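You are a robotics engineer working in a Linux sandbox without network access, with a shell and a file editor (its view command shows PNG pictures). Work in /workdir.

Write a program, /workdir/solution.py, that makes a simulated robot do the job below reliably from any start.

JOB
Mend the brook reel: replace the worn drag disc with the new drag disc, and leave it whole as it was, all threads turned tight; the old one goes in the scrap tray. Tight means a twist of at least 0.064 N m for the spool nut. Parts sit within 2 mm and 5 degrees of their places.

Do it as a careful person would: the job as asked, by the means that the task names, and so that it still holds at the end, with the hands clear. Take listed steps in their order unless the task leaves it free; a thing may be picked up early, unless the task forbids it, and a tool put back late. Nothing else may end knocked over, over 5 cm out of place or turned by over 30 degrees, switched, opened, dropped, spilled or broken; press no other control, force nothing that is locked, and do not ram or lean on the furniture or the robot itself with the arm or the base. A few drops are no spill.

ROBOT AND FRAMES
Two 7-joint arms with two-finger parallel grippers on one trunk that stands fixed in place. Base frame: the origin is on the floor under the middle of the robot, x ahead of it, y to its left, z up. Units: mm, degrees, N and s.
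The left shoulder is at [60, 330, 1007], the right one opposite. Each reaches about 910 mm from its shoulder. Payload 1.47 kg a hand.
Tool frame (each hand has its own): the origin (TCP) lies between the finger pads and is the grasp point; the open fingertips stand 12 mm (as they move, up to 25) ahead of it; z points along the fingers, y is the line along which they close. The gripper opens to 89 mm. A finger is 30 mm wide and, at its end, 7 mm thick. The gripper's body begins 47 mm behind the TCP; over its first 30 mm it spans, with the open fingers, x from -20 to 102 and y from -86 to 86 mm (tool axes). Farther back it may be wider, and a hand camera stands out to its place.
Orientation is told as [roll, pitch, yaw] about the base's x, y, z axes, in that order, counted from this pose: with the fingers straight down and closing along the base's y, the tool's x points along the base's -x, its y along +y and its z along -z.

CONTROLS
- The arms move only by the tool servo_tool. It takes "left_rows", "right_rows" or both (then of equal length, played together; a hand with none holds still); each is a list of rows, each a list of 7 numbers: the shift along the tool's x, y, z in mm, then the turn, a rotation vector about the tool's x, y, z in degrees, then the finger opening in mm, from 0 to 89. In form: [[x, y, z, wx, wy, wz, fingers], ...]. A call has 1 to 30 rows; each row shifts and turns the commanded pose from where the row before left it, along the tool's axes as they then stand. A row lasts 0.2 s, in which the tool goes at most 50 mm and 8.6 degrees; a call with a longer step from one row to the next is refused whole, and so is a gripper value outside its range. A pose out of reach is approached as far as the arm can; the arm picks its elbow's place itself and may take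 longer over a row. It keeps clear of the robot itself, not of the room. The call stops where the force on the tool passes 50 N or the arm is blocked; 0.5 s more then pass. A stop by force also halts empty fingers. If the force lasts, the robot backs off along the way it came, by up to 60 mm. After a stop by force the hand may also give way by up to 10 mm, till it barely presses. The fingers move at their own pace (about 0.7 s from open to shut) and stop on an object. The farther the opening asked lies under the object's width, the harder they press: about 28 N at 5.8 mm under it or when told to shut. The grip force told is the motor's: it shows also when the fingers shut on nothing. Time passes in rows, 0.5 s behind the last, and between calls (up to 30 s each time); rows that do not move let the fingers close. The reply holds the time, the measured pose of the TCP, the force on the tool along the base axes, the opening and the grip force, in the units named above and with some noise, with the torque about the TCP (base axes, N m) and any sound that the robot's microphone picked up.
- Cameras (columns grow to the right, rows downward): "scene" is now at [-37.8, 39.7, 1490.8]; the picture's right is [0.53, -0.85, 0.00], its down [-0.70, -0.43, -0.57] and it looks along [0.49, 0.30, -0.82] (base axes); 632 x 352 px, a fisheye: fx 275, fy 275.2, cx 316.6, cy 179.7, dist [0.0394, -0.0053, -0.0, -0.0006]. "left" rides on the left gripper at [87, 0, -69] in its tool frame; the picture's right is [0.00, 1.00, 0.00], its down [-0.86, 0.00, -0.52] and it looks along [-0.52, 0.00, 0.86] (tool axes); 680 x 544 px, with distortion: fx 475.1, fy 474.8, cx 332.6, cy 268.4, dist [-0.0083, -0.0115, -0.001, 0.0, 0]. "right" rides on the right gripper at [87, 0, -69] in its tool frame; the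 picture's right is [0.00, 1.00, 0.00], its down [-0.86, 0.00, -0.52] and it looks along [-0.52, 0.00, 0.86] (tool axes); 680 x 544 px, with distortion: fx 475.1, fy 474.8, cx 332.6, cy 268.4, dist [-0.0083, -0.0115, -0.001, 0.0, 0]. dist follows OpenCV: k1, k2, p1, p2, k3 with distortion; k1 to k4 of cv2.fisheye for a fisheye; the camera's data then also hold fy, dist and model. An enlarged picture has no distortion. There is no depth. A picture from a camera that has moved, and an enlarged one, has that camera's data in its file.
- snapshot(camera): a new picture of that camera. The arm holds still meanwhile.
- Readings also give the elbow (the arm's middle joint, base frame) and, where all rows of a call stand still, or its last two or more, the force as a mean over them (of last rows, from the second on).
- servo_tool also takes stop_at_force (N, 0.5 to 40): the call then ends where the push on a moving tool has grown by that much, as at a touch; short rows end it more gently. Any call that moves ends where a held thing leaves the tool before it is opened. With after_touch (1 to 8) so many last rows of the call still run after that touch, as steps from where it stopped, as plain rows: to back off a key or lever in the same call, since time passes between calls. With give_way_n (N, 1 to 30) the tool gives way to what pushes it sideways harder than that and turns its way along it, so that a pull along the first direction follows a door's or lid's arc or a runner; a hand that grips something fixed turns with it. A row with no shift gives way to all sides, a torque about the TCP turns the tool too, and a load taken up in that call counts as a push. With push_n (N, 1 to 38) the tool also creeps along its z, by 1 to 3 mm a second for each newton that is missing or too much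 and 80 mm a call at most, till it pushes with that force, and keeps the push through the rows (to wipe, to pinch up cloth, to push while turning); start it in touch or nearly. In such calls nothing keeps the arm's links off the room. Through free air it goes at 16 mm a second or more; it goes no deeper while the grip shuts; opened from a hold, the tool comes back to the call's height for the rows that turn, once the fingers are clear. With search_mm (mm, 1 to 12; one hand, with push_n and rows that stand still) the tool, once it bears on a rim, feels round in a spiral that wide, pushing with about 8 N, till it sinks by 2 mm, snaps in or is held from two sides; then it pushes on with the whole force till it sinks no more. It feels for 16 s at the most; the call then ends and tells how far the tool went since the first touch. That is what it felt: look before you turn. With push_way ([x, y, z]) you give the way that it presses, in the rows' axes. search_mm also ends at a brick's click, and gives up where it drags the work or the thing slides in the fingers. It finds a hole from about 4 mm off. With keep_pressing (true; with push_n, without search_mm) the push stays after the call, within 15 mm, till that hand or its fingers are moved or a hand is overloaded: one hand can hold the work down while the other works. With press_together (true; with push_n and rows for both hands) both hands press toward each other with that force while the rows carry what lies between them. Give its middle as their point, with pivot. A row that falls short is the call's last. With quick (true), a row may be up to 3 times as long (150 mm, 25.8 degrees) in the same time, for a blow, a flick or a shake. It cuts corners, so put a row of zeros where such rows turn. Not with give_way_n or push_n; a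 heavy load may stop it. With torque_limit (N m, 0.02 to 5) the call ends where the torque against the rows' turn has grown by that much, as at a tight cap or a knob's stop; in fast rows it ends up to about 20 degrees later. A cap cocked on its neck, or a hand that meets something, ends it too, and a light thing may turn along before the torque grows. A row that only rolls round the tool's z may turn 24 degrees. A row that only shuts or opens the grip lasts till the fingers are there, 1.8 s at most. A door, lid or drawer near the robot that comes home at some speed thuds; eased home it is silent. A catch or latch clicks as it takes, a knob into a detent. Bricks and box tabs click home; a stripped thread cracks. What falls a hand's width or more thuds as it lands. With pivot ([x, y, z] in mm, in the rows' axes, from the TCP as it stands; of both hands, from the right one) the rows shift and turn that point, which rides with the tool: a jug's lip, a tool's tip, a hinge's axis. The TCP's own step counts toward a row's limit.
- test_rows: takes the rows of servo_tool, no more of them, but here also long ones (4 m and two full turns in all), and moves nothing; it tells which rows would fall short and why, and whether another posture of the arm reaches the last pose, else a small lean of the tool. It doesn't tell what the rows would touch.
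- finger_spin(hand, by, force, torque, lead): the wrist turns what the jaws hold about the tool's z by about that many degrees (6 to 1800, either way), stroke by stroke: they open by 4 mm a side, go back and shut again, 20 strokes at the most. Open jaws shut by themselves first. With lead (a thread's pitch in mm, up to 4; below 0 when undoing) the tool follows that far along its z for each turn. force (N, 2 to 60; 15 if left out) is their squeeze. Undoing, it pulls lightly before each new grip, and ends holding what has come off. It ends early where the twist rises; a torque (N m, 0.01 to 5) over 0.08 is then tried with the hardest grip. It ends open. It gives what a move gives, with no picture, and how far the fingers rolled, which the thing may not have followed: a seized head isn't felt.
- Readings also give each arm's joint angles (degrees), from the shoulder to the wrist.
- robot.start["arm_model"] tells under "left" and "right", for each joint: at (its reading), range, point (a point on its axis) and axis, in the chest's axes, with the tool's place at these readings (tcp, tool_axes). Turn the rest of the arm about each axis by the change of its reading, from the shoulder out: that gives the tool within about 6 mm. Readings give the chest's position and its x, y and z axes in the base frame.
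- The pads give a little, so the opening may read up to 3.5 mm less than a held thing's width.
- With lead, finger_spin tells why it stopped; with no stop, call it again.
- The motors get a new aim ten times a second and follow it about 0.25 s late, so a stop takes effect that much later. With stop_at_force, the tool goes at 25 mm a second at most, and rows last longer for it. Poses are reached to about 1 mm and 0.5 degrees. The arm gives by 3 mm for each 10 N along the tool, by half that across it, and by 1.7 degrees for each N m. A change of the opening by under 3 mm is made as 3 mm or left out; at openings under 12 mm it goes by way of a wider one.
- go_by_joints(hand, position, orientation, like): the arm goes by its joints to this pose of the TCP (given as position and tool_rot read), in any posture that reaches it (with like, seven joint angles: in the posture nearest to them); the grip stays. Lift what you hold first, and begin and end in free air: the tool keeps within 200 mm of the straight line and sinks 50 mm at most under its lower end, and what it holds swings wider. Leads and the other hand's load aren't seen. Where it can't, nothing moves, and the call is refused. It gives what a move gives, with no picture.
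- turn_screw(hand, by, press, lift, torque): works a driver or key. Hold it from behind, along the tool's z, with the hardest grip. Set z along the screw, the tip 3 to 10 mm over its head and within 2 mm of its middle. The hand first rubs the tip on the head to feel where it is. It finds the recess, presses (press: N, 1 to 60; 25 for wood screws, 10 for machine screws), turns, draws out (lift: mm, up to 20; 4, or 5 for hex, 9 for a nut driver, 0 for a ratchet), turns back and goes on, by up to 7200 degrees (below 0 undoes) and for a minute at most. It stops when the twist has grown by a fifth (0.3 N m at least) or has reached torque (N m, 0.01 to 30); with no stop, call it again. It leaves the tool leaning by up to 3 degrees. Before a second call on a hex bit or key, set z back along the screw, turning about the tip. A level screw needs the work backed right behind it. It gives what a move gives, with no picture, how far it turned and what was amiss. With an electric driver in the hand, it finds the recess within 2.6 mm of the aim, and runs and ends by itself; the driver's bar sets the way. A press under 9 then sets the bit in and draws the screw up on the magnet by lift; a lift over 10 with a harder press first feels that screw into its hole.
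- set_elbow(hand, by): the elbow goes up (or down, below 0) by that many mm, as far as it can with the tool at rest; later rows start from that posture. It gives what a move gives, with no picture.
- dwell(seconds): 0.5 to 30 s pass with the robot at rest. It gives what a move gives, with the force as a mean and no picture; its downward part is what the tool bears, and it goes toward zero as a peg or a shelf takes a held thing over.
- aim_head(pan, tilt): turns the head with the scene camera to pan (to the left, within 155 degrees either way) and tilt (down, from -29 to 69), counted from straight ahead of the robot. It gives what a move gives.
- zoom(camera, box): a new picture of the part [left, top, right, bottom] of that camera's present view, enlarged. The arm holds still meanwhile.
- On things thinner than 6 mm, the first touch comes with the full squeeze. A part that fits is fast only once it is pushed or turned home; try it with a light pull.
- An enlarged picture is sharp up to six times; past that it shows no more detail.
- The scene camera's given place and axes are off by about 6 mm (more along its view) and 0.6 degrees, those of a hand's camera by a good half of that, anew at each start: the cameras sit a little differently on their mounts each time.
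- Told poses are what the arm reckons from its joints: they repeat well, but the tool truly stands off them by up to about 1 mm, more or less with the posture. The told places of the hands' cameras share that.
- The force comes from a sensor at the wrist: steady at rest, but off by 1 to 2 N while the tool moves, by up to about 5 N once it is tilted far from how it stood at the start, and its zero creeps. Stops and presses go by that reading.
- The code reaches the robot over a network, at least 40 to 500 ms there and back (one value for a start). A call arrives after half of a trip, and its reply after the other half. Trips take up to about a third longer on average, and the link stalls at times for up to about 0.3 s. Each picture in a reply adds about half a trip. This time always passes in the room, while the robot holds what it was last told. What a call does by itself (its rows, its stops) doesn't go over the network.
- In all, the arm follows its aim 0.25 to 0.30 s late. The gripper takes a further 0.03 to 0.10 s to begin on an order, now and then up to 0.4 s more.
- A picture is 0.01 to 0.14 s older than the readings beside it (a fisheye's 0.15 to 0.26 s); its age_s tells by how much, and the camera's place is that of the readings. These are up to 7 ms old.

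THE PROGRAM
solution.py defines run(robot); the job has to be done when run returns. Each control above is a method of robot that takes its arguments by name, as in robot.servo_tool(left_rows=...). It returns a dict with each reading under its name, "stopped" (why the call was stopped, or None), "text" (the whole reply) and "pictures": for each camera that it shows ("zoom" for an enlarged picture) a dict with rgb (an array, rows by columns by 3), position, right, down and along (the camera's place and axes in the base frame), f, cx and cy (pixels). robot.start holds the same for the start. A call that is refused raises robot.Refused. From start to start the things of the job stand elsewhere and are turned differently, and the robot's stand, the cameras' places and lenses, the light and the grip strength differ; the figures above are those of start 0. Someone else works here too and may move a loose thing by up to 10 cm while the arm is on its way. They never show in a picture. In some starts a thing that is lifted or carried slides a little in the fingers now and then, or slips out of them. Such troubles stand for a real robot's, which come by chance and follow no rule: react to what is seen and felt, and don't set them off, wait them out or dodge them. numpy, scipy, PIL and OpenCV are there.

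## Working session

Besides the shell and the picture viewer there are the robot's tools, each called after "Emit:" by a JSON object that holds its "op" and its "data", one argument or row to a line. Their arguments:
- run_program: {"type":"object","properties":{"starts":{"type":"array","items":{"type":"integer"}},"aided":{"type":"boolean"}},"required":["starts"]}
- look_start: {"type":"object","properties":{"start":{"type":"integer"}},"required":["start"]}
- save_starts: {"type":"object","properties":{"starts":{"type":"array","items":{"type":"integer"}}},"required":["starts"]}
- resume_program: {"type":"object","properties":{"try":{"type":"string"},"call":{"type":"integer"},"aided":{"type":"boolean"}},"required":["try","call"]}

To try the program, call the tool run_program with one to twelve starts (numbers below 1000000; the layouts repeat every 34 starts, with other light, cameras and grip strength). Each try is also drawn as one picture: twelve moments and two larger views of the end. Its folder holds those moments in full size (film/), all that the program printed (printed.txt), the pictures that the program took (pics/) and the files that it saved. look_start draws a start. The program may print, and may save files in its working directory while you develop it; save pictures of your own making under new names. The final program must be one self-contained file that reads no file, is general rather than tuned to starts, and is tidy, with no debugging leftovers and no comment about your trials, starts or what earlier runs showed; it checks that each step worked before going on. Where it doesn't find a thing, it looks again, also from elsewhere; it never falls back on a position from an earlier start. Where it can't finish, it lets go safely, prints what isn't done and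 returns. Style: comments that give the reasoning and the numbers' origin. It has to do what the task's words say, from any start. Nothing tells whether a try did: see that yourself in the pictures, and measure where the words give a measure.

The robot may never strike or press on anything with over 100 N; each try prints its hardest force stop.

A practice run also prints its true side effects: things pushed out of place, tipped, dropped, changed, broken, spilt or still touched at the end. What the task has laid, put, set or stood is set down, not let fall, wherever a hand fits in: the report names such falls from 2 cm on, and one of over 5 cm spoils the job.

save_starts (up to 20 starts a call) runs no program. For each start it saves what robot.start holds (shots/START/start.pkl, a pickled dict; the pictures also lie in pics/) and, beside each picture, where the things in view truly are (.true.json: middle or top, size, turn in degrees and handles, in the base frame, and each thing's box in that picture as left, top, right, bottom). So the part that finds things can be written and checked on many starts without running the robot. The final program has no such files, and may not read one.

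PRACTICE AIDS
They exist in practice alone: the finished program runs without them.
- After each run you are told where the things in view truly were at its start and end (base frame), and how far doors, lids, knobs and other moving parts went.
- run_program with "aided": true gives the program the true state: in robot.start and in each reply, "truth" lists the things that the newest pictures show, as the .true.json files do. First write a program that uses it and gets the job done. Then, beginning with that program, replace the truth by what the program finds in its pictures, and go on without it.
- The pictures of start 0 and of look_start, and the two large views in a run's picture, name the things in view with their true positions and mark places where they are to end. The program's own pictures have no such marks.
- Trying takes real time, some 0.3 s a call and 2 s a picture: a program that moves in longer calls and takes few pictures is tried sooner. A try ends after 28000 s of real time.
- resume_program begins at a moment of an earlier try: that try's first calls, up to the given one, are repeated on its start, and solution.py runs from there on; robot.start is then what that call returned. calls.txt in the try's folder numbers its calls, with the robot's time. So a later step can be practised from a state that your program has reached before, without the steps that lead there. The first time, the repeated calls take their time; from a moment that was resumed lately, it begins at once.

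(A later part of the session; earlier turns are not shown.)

```bash
cd /workdir && cat src/40_arm.py src/50_bench.py
```

```text
class Mishap(Exception):
    """A step did not work; it can be tried again after a fresh look."""


class Stuck(Exception):
    """The job cannot be finished."""


DOWN = np.diag([-1.0, 1.0, -1.0])   # tool axes at roll, pitch and yaw 0
STILL = (0.0,) * 6                  # a row that does not move
REACH = 712.0       # of an upright tool near bench height, from the shoulder: 649 + 76 at the wrist, less a margin
MOST_LEAN = 24.0    # leant farther, the gripper's camera side comes down to the things on the bench


def tool_turn(yaw, lean=0.0):
    """Tool axes with the fingers down, leant away from the camera's side by lean."""
    return turn(UP, yaw) @ turn((0, 1, 0), -lean) @ DOWN


def finger_length(opening):
    """How far the fingertips stand ahead of the TCP; measured by touching the bench at these openings."""
    return float(np.interp(opening, [0, 16, 30, 45, 59, 70, 89], [24.4, 25.3, 24.9, 23.7, 21.4, 18.7, 12.3]))


class Arm:
    """One arm with its gripper and camera. Moves start from the measured pose, so errors do not add up."""

    def __init__(self, robot, side):
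        self.robot, self.side = robot, side
        self.sign = 1 if side == "left" else -1
        self.reply = robot.start
        self.shoulder = np.array(robot.start["chest position"]) + (60, 330 * self.sign, 0)
        self.lens = robot.start["pictures"][side]
        self.told_mount = self.pose.inverse() @ camera_pose(self.lens)
        self.mount = Pose(np.eye(3), np.zeros(3))
        self.opening = 89.0
        self.load = None        # the part in the fingers
        self.grasp = None       # its pose in the tool frame
        self.parked = False

    def read(self, name):
        return self.reply[f"{self.side}_{name}"]

    @property
    def pose(self):
        axes = Rotation.from_euler("xyz", self.read("tool_rot"), degrees=True).as_matrix() @ DOWN
        return Pose(axes, np.array(self.read("position"), float))

    # ---- reach

    def outward(self, point):
        return float(np.degrees(np.arctan2(*(point - self.shoulder)[1::-1])))

    def easy_yaw(self, point):
        """The least inward yaw at a point that keeps the last joint off its stop (it meets it at 12 degrees)."""
        return self.outward(point) + 14 * self.sign

    def lean(self, point):
        """Outward lean needed to grip at a point. The 247 mm from wrist to TCP gain 4.2 mm a degree."""
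        beyond = apart(point, self.shoulder) - REACH
        return 0.0 if beyond <= 0 else (beyond + 9) / 4.2

    def vantage(self, point, height, aside=0.0):
        """An upright pose over a point, or as near to that as the arm reaches, to look at it from."""
        span = min(apart(point, self.shoulder), REACH - 10 - 0.15 * max(height - 80, 0))
        outward = self.outward(point)
        place = self.shoulder + span * heading(outward) + aside * heading(outward + 90)
        return Pose(tool_turn(self.easy_yaw(point)), np.array([*place[:2], point[2] + height]))

    # ---- motion

    def play(self, rows, **guard):
        """Run rows; those of six keep the present opening. Returns whether a guard stopped them."""
        rows = [[float(value) for value in (*row, self.opening)[:7]] for row in rows]
        self.parked = False
        for first in range(0, len(rows), 30):
            self.reply = self.robot.servo_tool(**{f"{self.side}_rows": rows[first:first + 30]}, **guard)
            stopped = self.reply["stopped"]
            # The pads read up to 3.5 mm under a part's width.
            if self.load and ("left the tool" in (stopped or "") or abs(self.read("width") - self.load.width) > 3.5):
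                raise Mishap(f"the {self.load.name} is not in the fingers")
            if stopped and not guard:
                raise Mishap(f"the {self.side} arm was stopped: {stopped}")
            if stopped:
                return True
        return False

    def move(self, goal, step=40.0, rest=0, **guard):
        """Go straight to a pose, by at most step mm and 8 degrees a row, and stand still for rest rows."""
        pose = self.pose
        shift, twist = pose.R.T @ (goal.t - pose.t), to_rotvec(pose.R.T @ goal.R)
        count = int(np.ceil(max(np.linalg.norm(shift) / step, np.linalg.norm(twist) / 8, 1)))
        rows = [[*(from_rotvec(twist * k / count).T @ shift / count), *(twist / count)] for k in range(count)]
        return self.play(rows + [STILL] * rest, **guard)

    def settle(self, goal, within):
        """Take up the joints' play, about 1 mm. Part steps do not overshoot when the play changes sides."""
        for _ in range(4):
            error = goal.t - self.pose.t
            if np.abs(error).max() <= within and np.abs(to_rotvec(self.pose.R.T @ goal.R)).max() < 0.8:
                return
            self.move(goal.shifted(-np.clip(0.35 * error, -0.4, 0.4)))
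        if np.linalg.norm(goal.t - self.pose.t) > 3:
            raise Mishap(f"the {self.side} arm does not reach its aim")

    def rise(self, height, step=40.0):
        """Go straight up till the TCP is at least at that height."""
        if self.pose.t[2] < height - 1:
            self.move(self.pose.shifted(UP * (height - self.pose.t[2])), step)

    def feel(self, goal, step=1.5, force=3.0):
        """Go slowly till a touch. 3 N is just above the sensor's error in motion; the servo's lag
        adds some 3 N for each mm of a row. Returns whether it touched."""
        return self.move(goal, step, stop_at_force=force)

    def open(self, opening):
        self.load, self.opening = None, min(opening, 89.0)
        self.play([STILL])

    def grip(self, part):
        """Close on a part. Asking for 10 mm less than its width gives the full force."""
        self.opening, self.load = part.width - 10, part
        self.play([STILL] * 2)

    def roll(self, degrees, step=22.5, **guard):
        """Turn about the tool's z, clockwise as seen from above."""
        count = int(np.ceil(abs(degrees) / step))
        return self.play([(0, 0, 0, 0, 0, degrees / count)] * count, **guard)

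    def roll_back(self, degrees, sink=0.0):
        """Let go of the load, turn back, sink a little and grip again. The sinking row lets the arm catch up."""
        wide = self.load.width + self.load.spare
        self.play([(*STILL, wide)] + [(0, 0, 0, 0, 0, -degrees / 4, wide)] * 4 + [(0, 0, sink, 0, 0, 0, wide), STILL])

    def park(self):
        """Up and back to the arm's own side, out of the other one's way, elbow up."""
        if self.parked:
            return
        home = Pose(tool_turn(25 * self.sign), self.shoulder + (400, 0, -10))
        self.rise(home.t[2] - 120)
        try:
            # With the wrist's joint near -150 the tool has half a turn of inward yaw ahead of it.
            self.reply = self.robot.go_by_joints(hand=self.side, position=home.t.tolist(),
                                                 orientation=[0, 0, 25 * self.sign], like=[0, 0, 0, 100, 0, 80, -150])
        except self.robot.Refused:
            self.move(home)
        self.parked = True

    # ---- camera

    def snapshot(self):
        return View(self.robot.snapshot(camera=self.side)["pictures"][self.side], self.mount)

    def look(self, point, half):
        """An enlarged picture of what lies within half of a point."""
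        camera = self.pose @ self.told_mount @ self.mount
        size = np.array(self.lens["rgb"].shape[1::-1])
        # Past six times, enlarging shows no more.
        share = np.clip(2 * half * self.lens["f"] / np.linalg.norm(point - camera.t) / size[1], 1 / 6, 1)
        corner = np.clip(project(self.lens, camera, point) - share * size / 2, 0, size * (1 - share))
        reply = self.robot.zoom(camera=self.side, box=[int(v) for v in (*corner, *(corner + share * size))])
        return View(reply["pictures"]["zoom"], self.mount)

    def tool_in(self, view):
        """The tool's pose when a picture was taken; the camera's data have more digits than the readings."""
        return view.told @ self.told_mount.inverse()


class Bench:
    """The two arms and what they have seen: finds the reel, the loose parts, the tray and free room."""

    def __init__(self, robot):
        self.arms = [Arm(robot, "left"), Arm(robot, "right")]
        self.height = 730.0     # a usual bench, as a first guess; it is then felt on the nut
        self.felt = False
        self.worker = None      # the arm nearer to the reel; only it reaches the reel upright
        self.reel = None        # pose of the spool's face as found
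        self.spindle = None     # the spindle's axis at bench height; the reel has 1 mm of play in its cradle
        self.foot = None        # direction from the spindle to the reel's foot
        self.tray = None
        self.places = {}        # where each part was seen last

    def level(self, point, over=0.0):
        """The point that lies so high over the bench, above or below the given one."""
        return np.array([point[0], point[1], self.height + over])

    def nearest_arm(self, point):
        return min(self.arms, key=lambda arm: apart(point, arm.shoulder))

    def travel(self, arm, goal, opening=89.0):
        """Take an empty hand to a pose, with the fingertips 10 mm over the highest thing, the nut."""
        for other in self.arms:
            if other is not arm:
                other.park()
        safe = self.height + NUT.seat + 35
        if apart(arm.pose.t, goal.t) > 3:
            arm.rise(safe)
        arm.opening = opening
        if goal.t[2] < safe:
            arm.move(goal.shifted(UP * (safe - goal.t[2])))
        arm.move(goal, rest=1)      # pictures are older than their poses, so the arm must be at rest

    def overview(self, arm, point):
        """A whole picture from 210 mm up. It shows some 200 mm to each side of the point and beyond it."""
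        back = 60 * heading(arm.outward(point))
        self.travel(arm, arm.vantage(self.level(point) - back, 210))
        return arm.snapshot()

    def sweep(self, near):
        """Overviews of a point and then of the bench round it, near ones first: (arm, view, middle)."""
        grid = [np.array([x, y, self.height]) for x in (620, 740) for y in (-320, -160, 0, 160, 320)]
        for point in [self.level(near)] + sorted(grid, key=lambda point: apart(point, near)):
            arm = self.nearest_arm(point)
            yield arm, self.overview(arm, point), point + (40, 0, 0)

    # ---- the reel

    def find_reel(self):
        for arm in self.arms:
            arm.park()
        # The sweep starts in the middle of what both arms reach.
        for arm, view, middle in self.sweep(np.array([660.0, 0.0, 0.0])):
            for other_height in (0, 25, -25):
                plane = upright(self.level(middle, SPOOL.seat + other_height))
                for guess in candidates(view, SPOOL, plane, 240, 2):
                    self.worker = self.nearest_arm(guess.t)
                    spool = self.study(self.worker, SPOOL, guess)
                    if spool is not None and spool.tilt < 5:
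                        self.reel = upright(spool.t, spool.yaw)
                        self.height = spool.t[2] - SPOOL.seat
                        return
        raise Stuck("the reel was not found")

    def sight_spool(self, arm, poses):
        """Views of the spool in the reel from these tool poses, with its pose as each shows it."""
        sightings = []
        for pose in poses:
            self.travel(arm, pose)
            view = arm.look(self.reel.t, 60)
            for guess in spot(view, SPOOL, upright(self.reel.t), 15, 1):
                spool, share = fit([view], SPOOL, guess, True, True)
                if share > 0.5:
                    sightings.append((view, spool))
        if len(sightings) < max(len(poses) - 1, 2):
            raise Mishap("the spool is not seen well enough to calibrate a camera")
        return sightings

    def feel_height(self):
        """Touch the nut's top with nearly shut fingers. That gives all heights in the tool's own terms."""
        arm = self.worker
        top = Pose(tool_turn(arm.easy_yaw(self.reel.t)), self.level(self.spindle, NUT.seat + finger_length(7)))
        self.travel(arm, top.shifted(UP * 14), opening=7)
        for _ in range(3):
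            # The uncalibrated camera's heights are off by up to 8 mm. A second touch must bear out the first.
            if not arm.feel(top.shifted(UP * -10), step=1.0):
                break
            first = arm.pose.t[2]
            arm.rise(first + 3)
            if arm.feel(top.shifted(UP * -10), step=0.6) and abs(arm.pose.t[2] - first) < 0.7:
                self.height += arm.pose.t[2] - top.t[2]
                self.felt = True
                arm.rise(first + 10)
                return
        raise Mishap("the nut was not felt on the reel")

    def calibrate_cameras(self):
        """The cameras sit up to 8 mm off their told places; the spindle needs 1 mm. The spool is the target."""
        arm = self.worker
        yaw = arm.easy_yaw(self.reel.t)
        inward = -30 * heading(yaw)
        poses = [Pose(tool_turn(yaw + roll * arm.sign), self.reel.t + shift + UP * height) for roll, shift, height in
                 ((0, inward, 75), (0, 0, 55), (0, 0, 95), (40, 0, 75), (80, 0, 95), (80, 0, 55))]
        sightings = self.sight_spool(arm, poses)
        self.spindle = self.level(calibrate(sightings, self.reel)[1].t)
        self.feel_height()
        arm.mount, self.reel, error = calibrate(sightings, upright(self.level(self.spindle, SPOOL.seat), self.reel.yaw))
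        if error > 0.3:
            raise Mishap("the views of the spool do not agree")
        self.spindle = self.level(self.reel.t)
        self.foot = foot_direction([View(view.picture, arm.mount) for view, _ in sightings], self.spindle + UP * 5)
        for part in (NUT, SPOOL, WORN):
            self.places[part] = upright(self.level(self.spindle, part.seat), self.reel.yaw)

        helper = next(other for other in self.arms if other is not arm)
        poses = [helper.vantage(self.reel.t, height, aside) for height, aside in ((160, -25), (90, 25))]
        helper.mount, _, _ = calibrate(self.sight_spool(helper, poses), self.reel, known=True)

    def sight_spindle(self):
        """Look where the bare spindle now stands."""
        arm, tip = self.worker, self.level(self.spindle, SPINDLE.seat)
        for height, aside in ((70, 0), (95, 25), (95, -25)):
            self.travel(arm, arm.vantage(tip, height, aside))
            view = arm.look(tip, 20)
            for guess in spot(view, SPINDLE, upright(tip), 4):
                pose, share = fit([view], SPINDLE, guess)
                if share > 0.75 and apart(pose.t, self.reel.t) < 4:
                    self.spindle = self.level(pose.t)
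                    return
        raise Mishap("the spindle is not seen in its place")

    # ---- loose things

    def study(self, arm, part, guess):
        """The pose of a part that lies face up near a guess, from two close views; None if it is not there."""
        views, poses = [], []
        for aside in (-30, 30):
            self.travel(arm, arm.vantage(guess.t, 85, aside))
            views.append(arm.look(guess.t, part.width / 2 + 22))
            poses += candidates(views[-1], part, upright(guess.t), 20)[:1]
            if len(poses) < len(views):
                return None
        middle = triangulate(views, poses)
        # Two views give the height to about 1.5 mm; a part that near to a known height lies on it.
        for known in (part.height, part.seat):
            if self.felt and abs(middle[2] - self.height - known) < 2.5:
                middle[2] = self.height + known
        # Each view is fitted by itself, as the joints' play shifts them against each other.
        fits = [fit([view], part, Pose(pose.R, view.meet(pose.t, middle[2]))) for view, pose in zip(views, poses)]
        if min(share for _, share in fits) < 0.6:
            tilted = [fit([view], part, pose, True, True) for view, (pose, _) in zip(views, fits)]
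            if all(pose.tilt > 4 and share > 0.6 for pose, share in tilted):
                return Pose(tilted[0][0].R, triangulate(views, [pose for pose, _ in tilted]))
        if min(share for _, share in fits) < 0.45 or apart(fits[0][0].t, fits[1][0].t) > 2.5:
            return None
        return Pose(fits[0][0].R, (fits[0][0].t + fits[1][0].t) / 2)

    def locate(self, part, choose_arm):
        """Where a part is now: close up where it was last, else by a search. choose_arm maps a point to an arm."""
        def guesses():
            last = self.places.get(part)
            if last is not None:
                yield last
            for _, view, middle in self.sweep(self.spindle - (50, 0, 0) if last is None else last.t):
                yield from candidates(view, part, upright(self.level(middle, part.height)), 240)[:2]
                if last is not None:
                    yield from candidates(view, part, upright(self.level(self.spindle, part.seat)), 30)[:1]

        for guess in guesses():
            arm = choose_arm(guess.t)
            if arm.lean(guess.t) < 2 * MOST_LEAN and -8 < guess.t[2] - self.height < 80:
                pose = self.study(arm, part, guess)
                if pose is not None and -3 < pose.t[2] - self.height - part.height < 50:
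                    self.places[part] = pose
                    return pose
        raise Stuck(f"the {part.name} was not found")

    def locate_tray(self):
        for _, view, middle in self.sweep(self.spindle - (50, 0, 0) if self.tray is None else self.tray.t):
            tray = find_tray(view, middle, 280)
            if tray is not None:
                self.tray = tray
                return tray
        raise Stuck("the scrap tray was not found")

    def free_place(self, part, source, carrier, taker):
        """A place for a part on the bare mat, near source, that both these arms reach upright."""
        focus = self.level(source)
        for arm in (carrier, taker) * 5:
            focus -= max(apart(focus, arm.shoulder) - REACH + 50, 0) * heading(arm.outward(focus))
        points, room = free_room(self.overview(carrier, focus), focus, 220)
        # Beside the part there should be room for the open fingers, and some more for their knuckles.
        score = 6 * np.minimum(room, part.width / 2 + 26) - np.linalg.norm(points - self.level(source), axis=-1)
        for arm in (carrier, taker):
            score[np.linalg.norm((points - arm.shoulder)[..., :2], axis=-1) > REACH - 12] = -np.inf
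        score[room < part.width / 2 + 10] = -np.inf
        if np.isinf(score.max()):
            raise Mishap(f"there is no room on the mat for the {part.name}")
        return points[np.unravel_index(score.argmax(), score.shape)]
```

```bash
cd /workdir && cat src/60_job.py; cat dev/hook.py dev/lg.py build.sh
```

```text
class Mender(Bench):
    """The job. Every transfer is repeated until a look shows the part where it should be."""

    def __init__(self, robot):
        super().__init__(robot)
        self.undone = 0.0       # degrees by which the nut has been turned loose
        self.tight = False
        self.spare_place = None     # where the part in hand can be set down if need be

    # ---- where a part is

    def on_spindle(self, pose):
        return apart(pose.t, self.spindle) < 3.5

    def seated(self, part, pose):
        # Heights from two views are good to about 1 mm.
        return self.on_spindle(pose) and abs(pose.t[2] - self.height - part.seat) < 2 and pose.tilt < 5

    def clear_of_reel(self, part, pose):
        """Off the cradle plate, which is 100 mm square."""
        return np.abs(upright(self.spindle, self.foot).inverse().apply(pose.t)[:2]).max() > 50 + part.width / 2

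    def in_tray(self, part, pose):
        if apart(pose.t, self.tray.t) > 150:
            return False
        offset = self.locate_tray().inverse().apply(pose.t)
        return np.all(np.abs(offset[:2]) < np.array(TRAY_SIZE) / 2 - 12) and offset[2] < part.height + 4

    # ---- handling

    def reel_yaw(self):
        """The tool's yaw that puts the fingers between the frame's pillars, within the wrist's inward range."""
        sign = self.worker.sign
        return sign * ((sign * self.foot + 20) % 180 - 20)

    def inset(self, part):
        """Where along the tool's x a disc is held: 2 mm toward the foot the fingers miss the near pillars."""
        return 2 * np.cos(np.radians(self.reel_yaw() - self.foot)) if part in (NEW, WORN) else 0.0

    def grip_yaw(self, arm, part, pose):
        """The yaw to take a part with: one that the wrist allows and that keeps the fingers off its neighbours."""
        if self.on_spindle(pose):
            return self.reel_yaw()
        easy = arm.easy_yaw(pose.t)
        if arm.lean(pose.t):
            return easy
        if part is SPOOL:
            # Held so, it goes back into the reel with its knob where it was.
            yaw = easy + wrap(self.reel_yaw() + pose.yaw - self.reel.yaw - easy)
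            if -8 < (yaw - easy) * arm.sign < 100:
                return yaw
        things = [(self.spindle, 55), (self.tray.t, 50)] if apart(pose.t, self.tray.t) > 45 else [(self.spindle, 55)]
        things += [(place.t, other.width / 2) for other, place in self.places.items() if other is not part]

        def room(yaw):
            fingers = [pose.t + side * (part.width / 2 + 15) * heading(yaw + 90) for side in (-1, 1)]
            return min(25, *(apart(finger, middle) - radius for finger in fingers for middle, radius in things))

        return max((easy + arm.sign * inward for inward in range(0, 91, 15)), key=room)

    def grip_pose(self, part, pose, yaw, lean=0.0, depth=None):
        """The tool's pose to grip a part. Leant, the fingers take it by their low corner, 9 mm from their middle."""
        axes = tool_turn(yaw, lean)
        depth = (depth or part.depth) - 6 * np.sin(np.radians(lean))
        contact = (9 if lean else self.inset(part), 0, finger_length(part.width))
        return Pose(axes, pose.t - UP * depth - axes @ contact)

    def reach_round(self, arm, part, tool):
        """Bring the open fingers down round a part."""
        above = tool.shifted(UP * (part.depth + 6))
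        self.travel(arm, above, part.width + part.spare)
        arm.settle(above, within=1.0)
        if arm.feel(tool, step=2.5) and arm.pose.t[2] > tool.t[2] + 1.5:
            raise Mishap(f"the fingers met something over the {part.name}")
        arm.settle(tool, within=0.8)

    def pick(self, arm, part, pose):
        """Take hold of a part and note how it sits in the fingers. Returns the tool's yaw and lean."""
        if part is NUT and self.on_spindle(pose):
            return self.unscrew(), 0.0
        yaw, lean = self.grip_yaw(arm, part, pose), 0.0 if self.on_spindle(pose) else arm.lean(pose.t)
        if lean > MOST_LEAN:
            raise Stuck(f"the {part.name} lies out of reach")
        if self.on_spindle(pose) and part is not SPOOL:
            pose = upright((*self.spindle[:2], pose.t[2]))
        self.reach_round(arm, part, self.grip_pose(part, pose, yaw, lean))
        arm.grip(part)
        # The jaws have drawn the part to their middle.
        arm.grasp = arm.pose.inverse() @ pose
        arm.grasp.t[1] = 0
        if part is not WORN:
            view = arm.look(pose.t, part.width / 2 + 8)
            expected = arm.tool_in(view) @ arm.grasp
            seen, share = fit([view], part, expected, free_height=True)
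            if share > 0.5 and abs(seen.t[2] - expected.t[2]) < 3:
                arm.grasp = arm.tool_in(view).inverse() @ seen
        return yaw, lean

    def carry(self, arm, point, axes):
        """Carry the load's face to above a point, no higher than what stands in the way, so that a slip does
        no harm. Returns the tool's pose that would bring the face to the point itself."""
        part, start = arm.load, (arm.pose @ arm.grasp).t
        goal = Pose(axes, point - axes @ arm.grasp.t)
        way = np.linspace(start, point, 30)
        things = [(self.level(self.spindle, SPINDLE.seat), 45)]
        things += [(place.t + UP * (KNOB_HEIGHT if other is SPOOL else 0), other.width / 2)
                   for other, place in self.places.items() if other is not part]
        tops = [top[2] for top, radius in things if min(apart(top, at) for at in way) < radius + part.width / 2 + 15]
        # The tray is always cleared, as someone may have moved it.
        face = max([self.height + TRAY_HEIGHT] + tops) + 5 + part.height
        arm.rise(arm.pose.t[2] + face - start[2], step=8)
        self.places[part] = upright(point)
        arm.move(goal.shifted(UP * (face - point[2])), step=15)
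        return goal

    def release(self, arm, part):
        arm.open(part.width + part.spare)
        arm.rise(arm.pose.t[2] + part.depth + 12, step=10)

    def put_down(self, arm, point, axes):
        """Set the load down on the bench or in the tray; point is the ground under it."""
        part = arm.load
        goal = self.carry(arm, point + UP * part.height, axes)
        # Anything unforeseen is lower than the tray, and is felt on the way down.
        touched = arm.feel(goal.shifted(UP * 6), step=4) or arm.feel(goal.shifted(UP * -4))
        if touched and arm.pose.t[2] > goal.t[2] + 9:
            raise Mishap(f"the {part.name} met something on its way down")
        self.places[part] = upright(point + UP * part.height, (arm.pose @ arm.grasp).yaw)
        self.release(arm, part)

    def check_grasp(self, arm):
        """Look whether the load has slid in the fingers, and follow it if it has."""
        part = arm.load
        view = arm.look((arm.pose @ arm.grasp).t, part.width / 2 + 8)
        expected = arm.tool_in(view) @ arm.grasp
        seen, share = fit([view], part, expected)
        if share > 0.55 and np.linalg.norm(seen.t - expected.t) < 0.4:
            return
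        trials = [fit([view], part, expected.shifted(UP * -drop), True, True) for drop in (0, 2, 4, 6)]
        seen, share = max(trials, key=lambda trial: trial[1])
        if share < 0.55 or seen.tilt > 6:
            raise Mishap(f"the {part.name} sits askew in the fingers")
        arm.grasp = arm.tool_in(view).inverse() @ seen

    def thread_on(self, arm, rest, axes):
        """Lower the load over the spindle till its face is at rest (a height over the bench)."""
        part = arm.load
        self.carry(arm, self.level(self.spindle, rest), axes)
        self.check_grasp(arm)
        goal = Pose(axes, self.level(self.spindle, rest) - axes @ arm.grasp.t)
        above = goal.shifted(UP * (SPINDLE.seat + 2 + part.height - rest))
        arm.move(above)
        arm.settle(above, within=0.5)
        # The spindle's cone and shoulder take up about 1 mm; if the part lands on one, places round it are tried.
        # Sliding down it rubs with up to 3 N, since the cradle lets the reel follow only so far.
        for shift in [np.zeros(3)] * 2 + [radius * heading(angle) for radius in (1, 2) for angle in (0, 180, 90, 270)]:
            if shift.any():
                arm.move(Pose(axes, (*(goal.t + shift)[:2], arm.pose.t[2] + 2)))
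            touched = arm.feel(goal.shifted(shift - UP * 4.5), step=0.8 if part is NUT else 1.2, force=5)
            if not touched:
                break
            if arm.pose.t[2] < goal.t[2] + 1.5:
                return
        arm.rise(above.t[2] + 3, step=8)
        raise Mishap(f"the {part.name} does not go onto the spindle")

    def let_go(self, arm):
        """After a mishap: set down whatever the fingers may still hold, open them and draw back."""
        part, arm.load = arm.load, None
        if part is not None:
            if arm.read("width") > arm.opening + 3:
                if apart(arm.pose.t, self.spindle) < 70 and arm.pose.t[2] > self.height + SPINDLE.seat + 25:
                    arm.move(arm.pose.shifted(self.level(self.spare_place) - self.level(arm.pose.t)), step=15)
                arm.feel(Pose(arm.pose.R, self.level(arm.pose.t, finger_length(part.width))), step=2.5)
            self.places[part] = upright(self.level(arm.pose.t, part.height))
            arm.open(part.width + part.spare)
        arm.rise(self.height + NUT.seat + 35, step=10)

    # ---- the nut

    def stroke_start(self, clockwise):
        """Open fingers round the nut's top, 1.3 mm over the knob, at the start of a quarter turn."""
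        arm = self.worker
        yaw = self.reel_yaw() + (90 * arm.sign if clockwise == (arm.sign > 0) else 0)
        return self.grip_pose(NUT, upright(self.level(self.spindle, NUT.seat)), yaw, depth=4.7)

    def unscrew(self):
        """Turn the nut off by quarter turns; ends holding it free. Returns the tool's yaw."""
        arm, start = self.worker, self.stroke_start(clockwise=False)
        self.tight = False
        self.reach_round(arm, NUT, start)
        arm.grip(NUT)
        while self.undone < 360 * (THREAD_TURNS + 3):
            arm.roll(-90)
            self.undone += 90
            if self.undone >= 360 * THREAD_TURNS:
                # The reel lies loose in its cradle: while the thread holds, it follows a small lift.
                gripped = arm.pose
                arm.move(gripped.shifted(UP * 3.5), step=2, rest=1)
                spool, share = fit([arm.look(self.reel.t, 40)], SPOOL, self.reel, True, True)
                if share > 0.3 and spool.t[2] < self.reel.t[2] + 1.5:
                    arm.grasp = gripped.inverse() @ upright(self.level(self.spindle, NUT.seat + 0.7 * THREAD_TURNS))
                    return start.yaw + 270
                arm.move(gripped, step=2)
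            self.next_stroke(start, -90)
        raise Mishap("the nut does not come off")

    def next_stroke(self, start, turned):
        """Take a new grip; the height is put right gently, as single readings scatter by 0.5 mm."""
        too_high = self.worker.pose.t[2] - start.t[2]
        self.worker.roll_back(turned, sink=too_high / 2 if abs(too_high) > 0.5 else 0.0)

    def screw_down(self):
        """Turn the held nut, which stands on the spindle, down to the spool and tight."""
        arm, start = self.worker, self.stroke_start(clockwise=True)
        # The running torque is under 0.02 N m, so a rise of 0.04 is the nut meeting the spool.
        # In its last turn the rows are short, so that the stop comes in time.
        while not arm.roll(90, step=22.5 if self.undone > 270 else 10, torque_limit=0.04):
            self.undone -= 90
            if self.undone < -360 * 2:
                self.undone = 360 * THREAD_TURNS
                raise Mishap("the nut does not take the thread")
            self.next_stroke(start, 90)
        arm.open(NUT.width + NUT.spare)
        arm.roll(wrap(arm.pose.yaw - start.yaw))
        arm.settle(start, within=0.8)
        zero = arm.read("torque")[2]
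        arm.grip(NUT)
        # The twist climbs over some 20 degrees of the nut, and the hand gives as much again. Twice the twist
        # asked for covers the sensor's error of 0.01 N m; a weaker grip slips before that, which does no harm.
        twists = []
        while len(twists) < 9 and max(twists, default=0) < 2 * TIGHT:
            arm.roll(6)
            twists.append(arm.read("torque")[2] - zero)
        self.tight = max(twists) > TIGHT + 0.025
        self.release(arm, NUT)

    # ---- transfers

    def to_mat(self, part, pose, carrier, taker):
        self.spare_place = self.free_place(part, pose.t, carrier, taker)
        yaw, lean = self.pick(carrier, part, pose)
        # With the same lean it comes down level.
        self.put_down(carrier, self.spare_place, tool_turn(carrier.easy_yaw(self.spare_place), lean))

    def to_side(self, part, pose, arm):
        self.to_mat(part, pose, arm, self.worker)

    def to_tray(self, part, pose, arm):
        self.locate_tray()
        taker = self.tray_arm()
        if arm is not taker:
            return self.to_mat(part, pose, arm, taker)
        self.spare_place = self.tray.t
        self.pick(arm, part, pose)
        self.put_down(arm, self.tray.t, tool_turn(arm.easy_yaw(self.tray.t), min(arm.lean(self.tray.t), MOST_LEAN)))

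    def to_spindle(self, part, pose, arm):
        if arm is not self.worker or (arm.lean(pose.t) and not self.on_spindle(pose)) or pose.tilt > 4:
            return self.to_mat(part, pose, arm, self.worker)
        if part is NUT and self.on_spindle(pose):
            self.reach_round(arm, NUT, self.stroke_start(clockwise=True))
            arm.grip(NUT)
            return self.screw_down()
        if not self.on_spindle(pose):
            self.spare_place = self.level(pose.t)
            self.sight_spindle()
        self.pick(arm, part, pose)
        if part is NUT:
            # The nut meets the thread 4.2 mm over its seat, or the spindle's cone up to 2 mm sooner.
            self.thread_on(arm, NUT.seat + 6.3, self.stroke_start(clockwise=True).R)
            arm.move(arm.pose.shifted(UP * -0.8))       # about 3 N, for the thread to catch
            self.undone = 360 * THREAD_TURNS
            self.screw_down()
        else:
            self.thread_on(arm, part.seat, tool_turn(self.reel_yaw()))
            self.release(arm, part)

    def tray_arm(self):
        """Up to 12 degrees of lean a disc is still set down gently; farther off, the other hand takes over."""
        return self.worker if self.worker.lean(self.tray.t) < 12 else self.nearest_arm(self.tray.t)

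    def bring(self, part, transfer, done):
        """Look, and transfer the part, until it is seen to be done."""
        def choose_arm(point):
            if apart(point, self.spindle) < 30:
                return self.worker
            wished = self.tray_arm() if part is WORN else self.worker
            return self.nearest_arm(point) if wished.lean(point) else wished

        for _ in range(10):
            try:
                pose = self.locate(part, choose_arm)
                if done(part, pose):
                    return
                transfer(part, pose, choose_arm(pose.t))
            except Mishap as mishap:
                self.recover(mishap)
        raise Stuck(f"the {part.name} could not be brought to its place")

    def recover(self, mishap):
        print(f"Trying again: {mishap}.")
        for arm in self.arms:
            if not arm.parked:
                self.let_go(arm)

    # ---- the steps

    def prepare(self):
        """Find all that the job needs before the reel is opened."""
        for _ in range(3):
            try:
                self.find_reel()
                self.calibrate_cameras()
                self.locate_tray()
                return
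            except Mishap as mishap:
                self.recover(mishap)
        raise Stuck("the reel could not be measured")

    def steps(self):
        yield "find the reel and the scrap tray", self.prepare
        yield "have the new drag disc at hand", lambda: self.bring(
            NEW, self.to_side, lambda part, pose: not self.worker.lean(pose.t))
        yield "take off the spool nut", lambda: self.bring(NUT, self.to_side, self.clear_of_reel)
        yield "take off the spool", lambda: self.bring(SPOOL, self.to_side, self.clear_of_reel)
        yield "put the worn drag disc in the scrap tray", lambda: self.bring(WORN, self.to_tray, self.in_tray)
        yield "fit the new drag disc", lambda: self.bring(NEW, self.to_spindle, self.seated)
        yield "fit the spool", lambda: self.bring(SPOOL, self.to_spindle, self.seated)
        yield "turn the spool nut on tight", lambda: self.bring(
            NUT, self.to_spindle, lambda part, pose: self.tight and self.seated(part, pose))


def run(robot):
    mender = Mender(robot)
    steps = list(mender.steps())
    try:
        while steps:
            steps[0][1]()
            steps.pop(0)
        print("The reel is mended.")
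    except (Stuck, Mishap, robot.Refused) as reason:
        print(f"Stopped: {reason}. Not done: {'; '.join(name for name, _ in steps)}.")
    for arm in mender.arms:
        try:
            mender.let_go(arm)
            arm.park()
        except (Mishap, robot.Refused) as reason:
            print(f"The {arm.side} hand is not drawn back: {reason}.")


# ======== development logging ========
import time as _time, traceback as _tb
_t0=_time.time();_L=open('log.txt','w');_R=[None];_prev={};_n=[0]
np.set_printoptions(precision=1,suppress=True,linewidth=250)
def _f(x):
    if isinstance(x,Pose): return 'P(%.1f %.1f %.1f y%.1f t%.1f)'%(*x.t,x.yaw,x.tilt)
    if isinstance(x,Part): return x.name.split()[0] if x is not NUT else 'nut'
    if isinstance(x,Arm): return x.side
    if isinstance(x,View): return 'V'
    if isinstance(x,(float,np.floating)): return '%.2f'%x
    if isinstance(x,np.ndarray): return str(x) if x.size<5 else 'A'
    if isinstance(x,(list,tuple)): return '['+' '.join(_f(v) for v in x)+']'
    if callable(x): return getattr(x,'__name__','f')
    return str(x)
def _w(s): _L.write(s+'\n');_L.flush()
class _Robot:
    def __init__(s,r): s._r=r;s.start=r.start;s.Refused=r.Refused
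    def __getattr__(s,name):
        def call(**kw):
            rep=getattr(s._r,name)(**kw);_n[0]+=1
            side=kw.get('hand') or kw.get('camera') or ('left' if 'left_rows' in kw else 'right' if 'right_rows' in kw else _R[0]);_R[0]=side
            ex=[l[:110] for l in rep['text'].split('\n') if l and not l.startswith(('left_','right_','chest','head','time_s','right joints','left joints'))] if name not in('zoom','snapshot') else ''
            tr=[]
            for t in rep.get('truth',[]):
                if 'size' in t and any(n in t['name'] for n in('spool','disc','frame','tray')):
                    v=' '.join('%d'%x for x in (*(t.get('centre') or t['top']),t['yaw'],t.get('tilt',0)))
                    key=t['name']+str('top' in t)
                    if _prev.get(key)!=v: tr.append(t['name']+' '+v)
                    _prev[key]=v
            rows=kw.get(side+'_rows')
            if 'time_s' not in rep:_w('    #%d %s real %d'%(_n[0],name,_time.time()-_t0))
            else:_w('    #%d %s t%.1f %s %s %s %s F%s T%s w%s/%s J7 %d %s'%(_n[0],name[:5],rep['time_s'],side[0],'' if rows is None else 'n%d %s'%(len(rows),np.sum(rows,0)[:6]),rep[side+'_position'],rep[side+'_tool_rot'],rep[side+'_contact_force'],rep[side+'_torque'][2],rep[side+'_width'],rep[side+'_grasp_force'],rep[side+'_joint angles'][6],ex or ''))
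            if tr:_w('      TRUE '+'; '.join(tr))
            return rep
        return call
def _wrap(owner,name,enter=True):
    g=owner[name] if isinstance(owner,dict) else getattr(owner,name)
    def h(*a,**k):
        b=a if isinstance(owner,dict) else a[1:]
        if enter:_w('> %s %s'%(name,' '.join(_f(x) for x in b)))
        try: r=g(*a,**k)
        except Exception as e:
            _w('! %s %r'%(name,e));raise
        if not enter or r is not None:_w('< %s %s = %s'%(name,'' if enter else ' '.join(_f(x) for x in b[1:]),_f(r)))
        return r
    h.__name__=name
    if isinstance(owner,dict): owner[name]=h
    else: setattr(owner,name,h)
for _m in [k for c in (Bench,Mender) for k,v in vars(c).items() if callable(v) and k not in('__init__','level','nearest_arm','travel','sweep','steps','on_spindle','reel_yaw','inset','grip_pose','stroke_start','tray_arm','overview')]: _wrap(Mender,_m)
for _m in('fit','find_tray','foot_direction'): _wrap(globals(),_m,False)
_cal=calibrate
def calibrate(*a,**k):
    r=_cal(*a,**k);_w('< calibrate %s %s %s %.3f'%(r[0].t,np.round(to_rotvec(r[0].R)*10,1),_f(r[1]),r[2]));return r
_run=run
def run(robot):
    try:_run(_Robot(robot))
    except Exception:
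        _w(_tb.format_exc());print(_tb.format_exc()[-600:])
    print('real s',int(_time.time()-_t0),'cpu',int(_time.process_time()))
import sys,re
# usage: lg.py run from to [level]   level 0: steps only, 1: + fits, 2: + calls
f=sys.argv[1];f=f if '/' in f else f'runs/{f}/log.txt'
a,b=int(sys.argv[2]),int(sys.argv[3]);lv=int(sys.argv[4]) if len(sys.argv)>4 else 0
n=0;t=''
for l in open(f):
    l=l.rstrip()
    m=re.match(r'    #(\d+) \w+( t[\d.]+)?',l)
    if m:n=int(m[1]);t=m[2] or t
    if not a<=n<=b:continue
    if m:
        if lv<2:continue
        l=re.sub(r'\.0\b|,|(?<=\[) +','',l.strip());l=re.sub(' +',' ',l).replace('stopped in row','STOP').replace('the force on the tool changed by as much as was asked','force')
        l=re.sub(r'servo |J7 -?\d+','',l)[:190]
    elif 'TRUE' in l:
        l=re.sub(r'scrap tray[^;]*(; |$)','',l.strip()) if 'tray' not in sys.argv else l.strip()
        l=l.replace('drag disc ','').replace('reel ','').replace('spool nut','nut')
        if len(l)<8 or lv<2:continue
    elif l.startswith('< fit'):
        if lv<1:continue
    elif re.match(r'> (study|clear_of|seated|locate |release|grip_yaw|carry|reach_round|twist|sight_spool|in_tray|to_side|free_place|locate_tray)|< (locate |carry|sight_spool|find_tray|pick)',l):continue
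    else:l=f'{n}{t} '+l[:150]
    print(l)
#!/bin/bash
cd /workdir; cat src/*.py > solution.py
[ "$1" = dev ] && cat dev/hook.py >> solution.py
python3 -m py_compile solution.py && wc -l solution.py
```

```bash
cd /workdir && python3 dev/lg.py 017_start0 188 240 2
```

```text
#188 zoom real 478
< fit worn P(651.7 138.4 742.1 y0.0 t0.0) = [P(649.4 137.9 745.4 y0.0 t0.0) 0.98]
< fit worn P(633.4 146.8 742.1 y0.0 t0.0) = [P(637.1 148.1 735.9 y0.0 t0.0) 0.15]
< fit worn P(647.2 121.6 742.1 y0.0 t0.0) = [P(644.4 120.9 746.7 y0.0 t0.0) 0.21]
#189 t290 l n3 [-14.9 58.7 0.7 -0.1 -0.2 0.3] [660.7 170.4 825.8] [0 0.2 -3.8] F[0.1 0.1 0] T-0.02 w88.3/0.1 
#190 zoom real 481
< fit worn P(651.4 138.7 742.1 y0.0 t0.0) = [P(649.7 139.5 745.3 y0.0 t0.0) 0.96]
< fit worn P(642.7 145.6 742.1 y0.0 t0.0) = [P(645.2 144.3 737.3 y0.0 t0.0) 0.25]
< fit worn P(633.1 147.1 742.1 y0.0 t0.0) = [P(638.6 145.1 731.0 y0.0 t0.0) 0.18]
< fit worn P(652.0 138.6 741.0 y0.0 t0.0) = [P(652.5 138.8 741.0 y0.0 t0.0) 0.67]
< fit worn P(651.8 138.6 741.0 y0.0 t0.0) = [P(652.2 138.5 741.0 y0.0 t0.0) 0.58]
< fit worn P(652.5 138.8 741.0 y0.0 t0.0) True True = [P(649.3 137.8 745.4 y-0.0 t0.8) 0.98]
< fit worn P(652.2 138.5 741.0 y0.0 t0.0) True True = [P(649.7 139.6 745.3 y0.0 t0.1) 0.96]
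190 t290.0 < study  = P(652.4 138.7 741.0 y0.0 t0.0)
#191 t291.8 l n5 [66.2 -15.7 -114.2 0. -0.2 -0. ] [593.6 158.2 940.7] [0 -0.1 -3.8] F[0.4 0 0.1] T-0.02 w88.3/0 
#192 snapshot real 483
192 t291.8 < locate_tray  = P(651.6 140.8 734.1 y106.7 t0.0)
192 t291.8 < in_tray  = True
192 t291.8 > bring new to_spindle seated
#193 go_by t293.5 l [460 330.2 997.1] [0 0 24.8] F[0.1 -0.1 0.3] T-0.02 w88.3/0 
#194 t296.1 r n9 [-173.6 162.3 174.1 0.1 0. -24.4] [669.6 -214.3 823.1] [0.3 0.1 -0.4] F[-0.2 0.1 0.3] T0.01 w88.8/0 
#195 zoom real 489
< fit new P(663.0 -185.7 738.1 y0.0 t0.0) = [P(660.9 -186.3 741.6 y0.0 t0.0) 0.80]
< fit new P(657.6 -169.5 738.1 y0.0 t0.0) = [P(648.8 -173.3 752.9 y0.0 t0.0) 0.15]
< fit new P(676.8 -195.3 738.1 y0.0 t0.0) = [P(681.2 -194.6 731.1 y0.0 t0.0) 0.23]
#196 t297.4 r n3 [14.1 57.6 0.2 0.3 -0.1 0.1] [656.3 -156.7 822.3] [-0.2 -0.2 -0.5] F[0 0.2 0.1] T0 w88.8/0.1 
#197 zoom real 491
< fit new P(662.7 -185.7 738.1 y0.0 t0.0) = [P(660.4 -185.0 741.3 y0.0 t0.0) 0.85]
< fit new P(655.2 -180.3 738.1 y0.0 t0.0) = [P(654.2 -181.1 743.3 y0.0 t0.0) 0.00]
< fit new P(670.5 -171.3 738.1 y0.0 t0.0) = [P(669.6 -170.3 739.0 y0.0 t0.0) 0.00]
< fit new P(662.7 -185.7 738.1 y0.0 t0.0) = [P(663.0 -185.6 738.1 y0.0 t0.0) 0.79]
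< fit new P(662.3 -185.6 738.1 y0.0 t0.0) = [P(662.6 -185.7 738.1 y0.0 t0.0) 0.81]
197 t297.4 < study  = P(662.8 -185.7 738.1 y0.0 t0.0)
197 t297.4 < seated  = False
197 t297.4 > to_spindle new P(662.8 -185.7 738.1 y0.0 t0.0) right
197 t297.4 > sight_spindle
#198 t299.1 r n4 [-55.4 96.7 -20.9 -0.2 0.2 -9.3] [707.3 -57.1 843.1] [-0.3 0.2 8.9] F[-0.3 0 -0.1] T0.01 w88.8/0 
#199 zoom real 494
< fit spindle P(710.3 -56.5 773.1 y0.0 t0.0) = [P(710.3 -56.5 773.1 y0.0 t0.0) 1.00]
199 t299.1 > pick right new P(662.8 -185.7 738.1 y0.0 t0.0)
199 t299.1 < grip_yaw  = -0.53
#200 t300.8 r n4 [58.2 -123.4 24.5 -0.3 -0.2 9.4] [660.7 -185.9 818.2] [0.3 0 -0.9] F[-0.2 -0.3 0.1] T0.01 w37.7/0 
#201 t301.9 r n3 [-0.1 0.1 49.2 0.3 0. -0.4] [660.6 -185.2 768.8] [-0.1 0 -0.5] F[-0.3 0.2 0.3] T0.01 w37.7/0.2 
TRUE spool 739 -187 748 -129 0
#202 t303.5 r n5 [-0.2 -0.4 12.5 -0.1 0. 0. ] [661 -185.5 756.6] [-0.1 0 -0.5] F[-0.1 -0.1 0.4] T0.01 w37.7/0 
#203 t304.7 r n2 [0. 0. 0. 0. 0. 0.] [661.1 -185.6 756.8] [-0.1 -0.1 -0.5] F[0.1 -0.1 0.8] T0.01 w29.5/24.9 
TRUE new 662 -185 734 70 1
#204 zoom real 501
< fit new P(662.6 -185.6 738.1 y-0.1 t0.0) = [P(662.4 -186.3 737.9 y-0.1 t0.0) 1.00]
204 t304.7 > thread_on right 20.00 A
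#205 t306.8 r n7 [-0.1 -0.1 -48.2 0. 0. 0. ] [660.6 -186.1 805.4] [-0.1 -0.1 -0.5] F[0 0.2 0.1] T0.01 w29.5/25 
TRUE new 662 -186 783 70 1
#206 t309.5 r n10 [-47.7 130.6 0.3 -0.1 0.1 -0.7] [708.5 -55.4 804.5] [-0.1 0 0.4] F[-0.1 0.2 0.2] T0.01 w29.5/25.1 
TRUE new 710 -55 782 71 1
206 t309.5 > check_grasp right
#207 zoom real 509
TRUE new 710 -55 782 70 1
< fit new P(710.0 -55.9 786.2 y0.8 t0.0) = [P(710.0 -55.9 786.2 y0.8 t0.0) 0.96]
#208 t310.4 r n1 [-0.2 -0.3 2.5 -0.1 0. 0.2] [709.2 -56.5 802.6] [0.4 0.3 -0.1] F[-0.3 0.3 -0.1] T0 w29.5/25 
TRUE new 710 -56 780 70 0
#209 t311.2 r n1 [0.3 0.5 0.4 0.4 -0.3 -0.3] [708.4 -54.8 801.9] [-0.1 0 0.4] F[-0.2 0.1 0] T0.01 w29.5/25.1 
TRUE new 710 -55 779 71 1
#210 t312 r n1 [-0.2 -0.6 -0.1 -0.1 0. 0.2] [709.1 -56.1 802.8] [-0.1 0 -0.1] F[-0.1 0 -0.2] T0 w29.5/24.8 
TRUE new 710 -56 780 70 1
#211 t312.8 r n1 [0.2 0.3 0.5 -0.1 -0. -0.3] [708.3 -55.2 801.5] [-0.1 0 0.4] F[0 0 0] T0.01 w29.5/25.1 
TRUE new 710 -55 779 71 1
#212 t313.8 r n1 [-0.3 -0.3 -0.3 -0.1 0. 0.2] [709 -56.1 802.1] [0.1 -0.2 0.1] F[-0.1 -0.2 0.1] T0.02 w29.5/24.7 
TRUE new 710 -56 779 70 0
#213 t320.4 r n30 [0.3 0.3 35.2 0.1 0.2 -0. ] [709.5 -55.2 768.8] [0.2 -0.4 0.1] F[0.1 0.2 3.6] T0.01 w29.5/24.9 
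TRUE new 711 -55 746 70 0; frame 717 -55 754 -89 0
#214 t321.4 r n2 [0. 0. 2.3 0. 0. -0. ] [709.6 -55.2 768.8] [0.2 -0.4 0.1] F[-1.7 -0.6 6.3] T0.01 w29.5/24.9 
#215 t322.9 r n5 [-0.3 0.1 -36.2 0. 0. 0. ] [709.7 -55.9 799.7] [0.1 -0.2 0.1] F[0 0 -0.3] T0.01 w29.5/25 
TRUE new 711 -56 777 70 0; frame 717 -55 754 -90 0
215 t322.9 ! thread_on Mishap('the new drag disc does not go onto the spindle')
215 t322.9 ! to_spindle Mishap('the new drag disc does not go onto the spindle')
215 t322.9 > recover the new drag disc does not go onto the spindle
215 t322.9 > let_go right
#216 t325.5 r n10 [47.1 -129.7 -0.4 0. 0. 0. ] [662.3 -185.5 799.1] [0.1 -0.2 0.1] F[-0.3 0.2 0.2] T0.02 w29.5/24.3 
TRUE new 664 -185 776 70 0; frame 717 -56 754 -89 0
#217 t329.7 r n18 [0.2 -0.1 44.1 0. 0. 0. ] [662.8 -185.5 757] [0.1 -0.2 0.1] F[-0.6 -0.1 1.7] T0.02 w29.5/24.9 
TRUE new 664 -185 734 70 0
#218 t330.9 r n1 [0. 0. 0. 0. 0. 0.] [662.3 -185.6 756.1] [-0.2 0.2 0.1] F[-0.1 0 0.5] T0 w37.7/0.2 
#219 t332.9 r n7 [0.2 -0.2 -63. 0. 0. 0. ] [662.6 -186 819.4] [-0.1 0.2 0.1] F[0 0.1 0.3] T0.02 w37.7/0.1 
#220 t334.3 r n2 [-7.1 -28.7 -3.7 -0.1 -0.2 0.6] [669.5 -214.8 822.8] [0.4 0 -0.4] F[0 0 0.3] T0.01 w88.3/0.1 
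#221 zoom real 544
< fit new P(664.6 -186.1 738.1 y0.0 t0.0) = [P(662.7 -186.8 741.3 y0.0 t0.0) 0.81]
< fit new P(677.8 -195.7 738.1 y0.0 t0.0) = [P(684.4 -194.8 728.3 y0.0 t0.0) 0.17]
< fit new P(664.6 -168.7 738.1 y0.0 t0.0) = [P(656.1 -173.4 754.6 y0.0 t0.0) 0.19]
#222 t335.7 r n3 [14.1 58.4 -0. 0.4 -0. 0.1] [656.4 -156.3 823] [-0.1 -0.3 -0.5] F[-0.1 0 0.3] T0.01 w88.3/0 
#223 zoom real 546
< fit new P(664.6 -186.1 738.1 y0.0 t0.0) = [P(662.5 -185.3 741.2 y0.0 t0.0) 0.83]
< fit new P(657.1 -180.7 738.1 y0.0 t0.0) = [P(662.0 -185.1 742.0 y0.0 t0.0) 0.77]
< fit new P(673.3 -171.4 738.1 y0.0 t0.0) = [P(662.6 -168.9 754.5 y0.0 t0.0) 0.18]
< fit new P(664.4 -186.2 738.1 y0.0 t0.0) = [P(664.7 -186.1 738.1 y0.0 t0.0) 0.80]
< fit new P(664.5 -186.0 738.1 y0.0 t0.0) = [P(664.8 -186.1 738.1 y0.0 t0.0) 0.87]
223 t335.7 < study  = P(664.7 -186.1 738.1 y0.0 t0.0)
223 t335.7 < seated  = False
223 t335.7 > to_spindle new P(664.7 -186.1 738.1 y0.0 t0.0) right
223 t335.7 > sight_spindle
#224 t337.2 r n4 [-55.4 96.1 -20. -0.1 0.3 -9.3] [706.8 -57.6 842.6] [-0.2 0.2 8.5] F[-0.2 -0.1 0] T0.02 w88.3/0.1 
#225 zoom real 549
< fit spindle P(710.7 -56.7 773.1 y0.0 t0.0) = [P(710.7 -56.7 773.1 y0.0 t0.0) 1.00]
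225 t337.2 > pick right new P(664.7 -186.1 738.1 y0.0 t0.0)
225 t337.2 < grip_yaw  = -0.61
#226 t338.9 r n4 [55.2 -123.9 23.9 -0.2 -0.2 9.1] [663.2 -185.9 818.8] [0 0.2 -0.5] F[-0.2 -0.3 0] T0.02 w37.9/0 
#227 t340.1 r n3 [0.3 -0.2 49.8 -0. -0.2 0.1] [663.1 -186.1 768.9] [0.1 0 -0.5] F[-0.1 0 -0.1] T-0.01 w37.9/0 
#228 t341.9 r n6 [0.4 0. 12.6 0.1 -0. 0.1] [663.3 -186.1 756.2] [0.1 0 -0.5] F[-0.1 0.1 0.2] T0.01 w37.9/0 
#229 t343.1 r n2 [0. 0. 0. 0. 0. 0.] [663.3 -186.1 756.3] [0.1 0 -0.5] F[-0.1 -0.1 0.5] T0.01 w29.5/24.4 
TRUE new 664 -186 734 71 0
#230 zoom real 556
< fit new P(664.7 -186.0 738.6 y-0.0 t0.0) = [P(664.5 -186.8 738.3 y-0.0 t0.0) 1.00]
230 t343.1 > thread_on right 20.00 A
#231 t345.2 r n7 [0. 0.1 -48.3 0. 0. 0. ] [663.3 -186.8 804.6] [0 -0.1 -0.5] F[0 -0.1 -0.3] T0.02 w29.5/24.7 
TRUE new 664 -187 782 70 0
#232 t347.9 r n10 [-45.7 130.9 0.1 -0. 0.1 -0.7] [709.7 -55.7 804.7] [0 0.1 0] F[0.1 0 0.2] T0.01 w29.5/24.4 
TRUE new 711 -55 782 71 1
232 t347.9 > check_grasp right
#233 zoom real 564
TRUE new 711 -55 783 71 1
< fit new P(711.0 -56.2 786.5 y0.4 t0.0) = [P(711.0 -56.2 786.5 y0.4 t0.0) 1.00]
#234 t348.8 r n1 [0.2 -0.3 3.1 0. -0.1 -0.2] [709.6 -55.7 801.4] [0 0.1 0] F[-0.1 -0.1 -0.4] T0.01 w29.5/24.6 
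TRUE new 711 -55 779 71 1
#235 t355.4 r n30 [0.1 -0.3 35. 0. -0.1 -0.1] [710.2 -55.6 768.4] [0.1 0 0] F[-1 -0.6 3.1] T0.01 w29.5/24.8 
TRUE new 711 -55 746 71 0; frame 717 -55 754 -90 0
#236 t356.4 r n2 [0. -0. 2.3 0. -0. -0. ] [710.3 -55.5 768.3] [0.2 -0.1 0] F[-2.1 -0.8 6.7] T0.02 w29.5/24.3 
#237 t357.9 r n5 [-0.1 0.1 -36.3 0. 0. 0. ] [709.6 -55.8 800] [0 0.1 0] F[0.1 -0.1 0.1] T0.02 w29.5/25 
TRUE new 710 -56 778 71 1; frame 717 -55 754 -89 0
237 t357.9 ! thread_on Mishap('the new drag disc does not go onto the spindle')
237 t357.9 ! to_spindle Mishap('the new drag disc does not go onto the spindle')
237 t357.9 > recover the new drag disc does not go onto the spindle
237 t357.9 > let_go right
#238 t360.5 r n10 [44.9 -130.3 0.1 0. 0. 0. ] [664.9 -186 800.1] [0.1 0 0] F[0 0.3 0] T0.01 w29.5/24.4 
TRUE new 666 -186 778 71 0
#239 t365.1 r n19 [0. -0.1 45.1 0. 0. 0. ] [664.7 -186 756.4] [0 0.1 0] F[0.2 -0.2 0.2] T0.02 w29.5/25.2  ['STOP 19 (right hand): force; the commanded pose now ']
TRUE new 666 -186 734 71 0
#240 t366 r n1 [0. 0. 0. 0. 0. 0.] [664.7 -186.1 756.4] [0 0.1 0] F[0.1 0 0.3] T0.02 w37.7/0 
```

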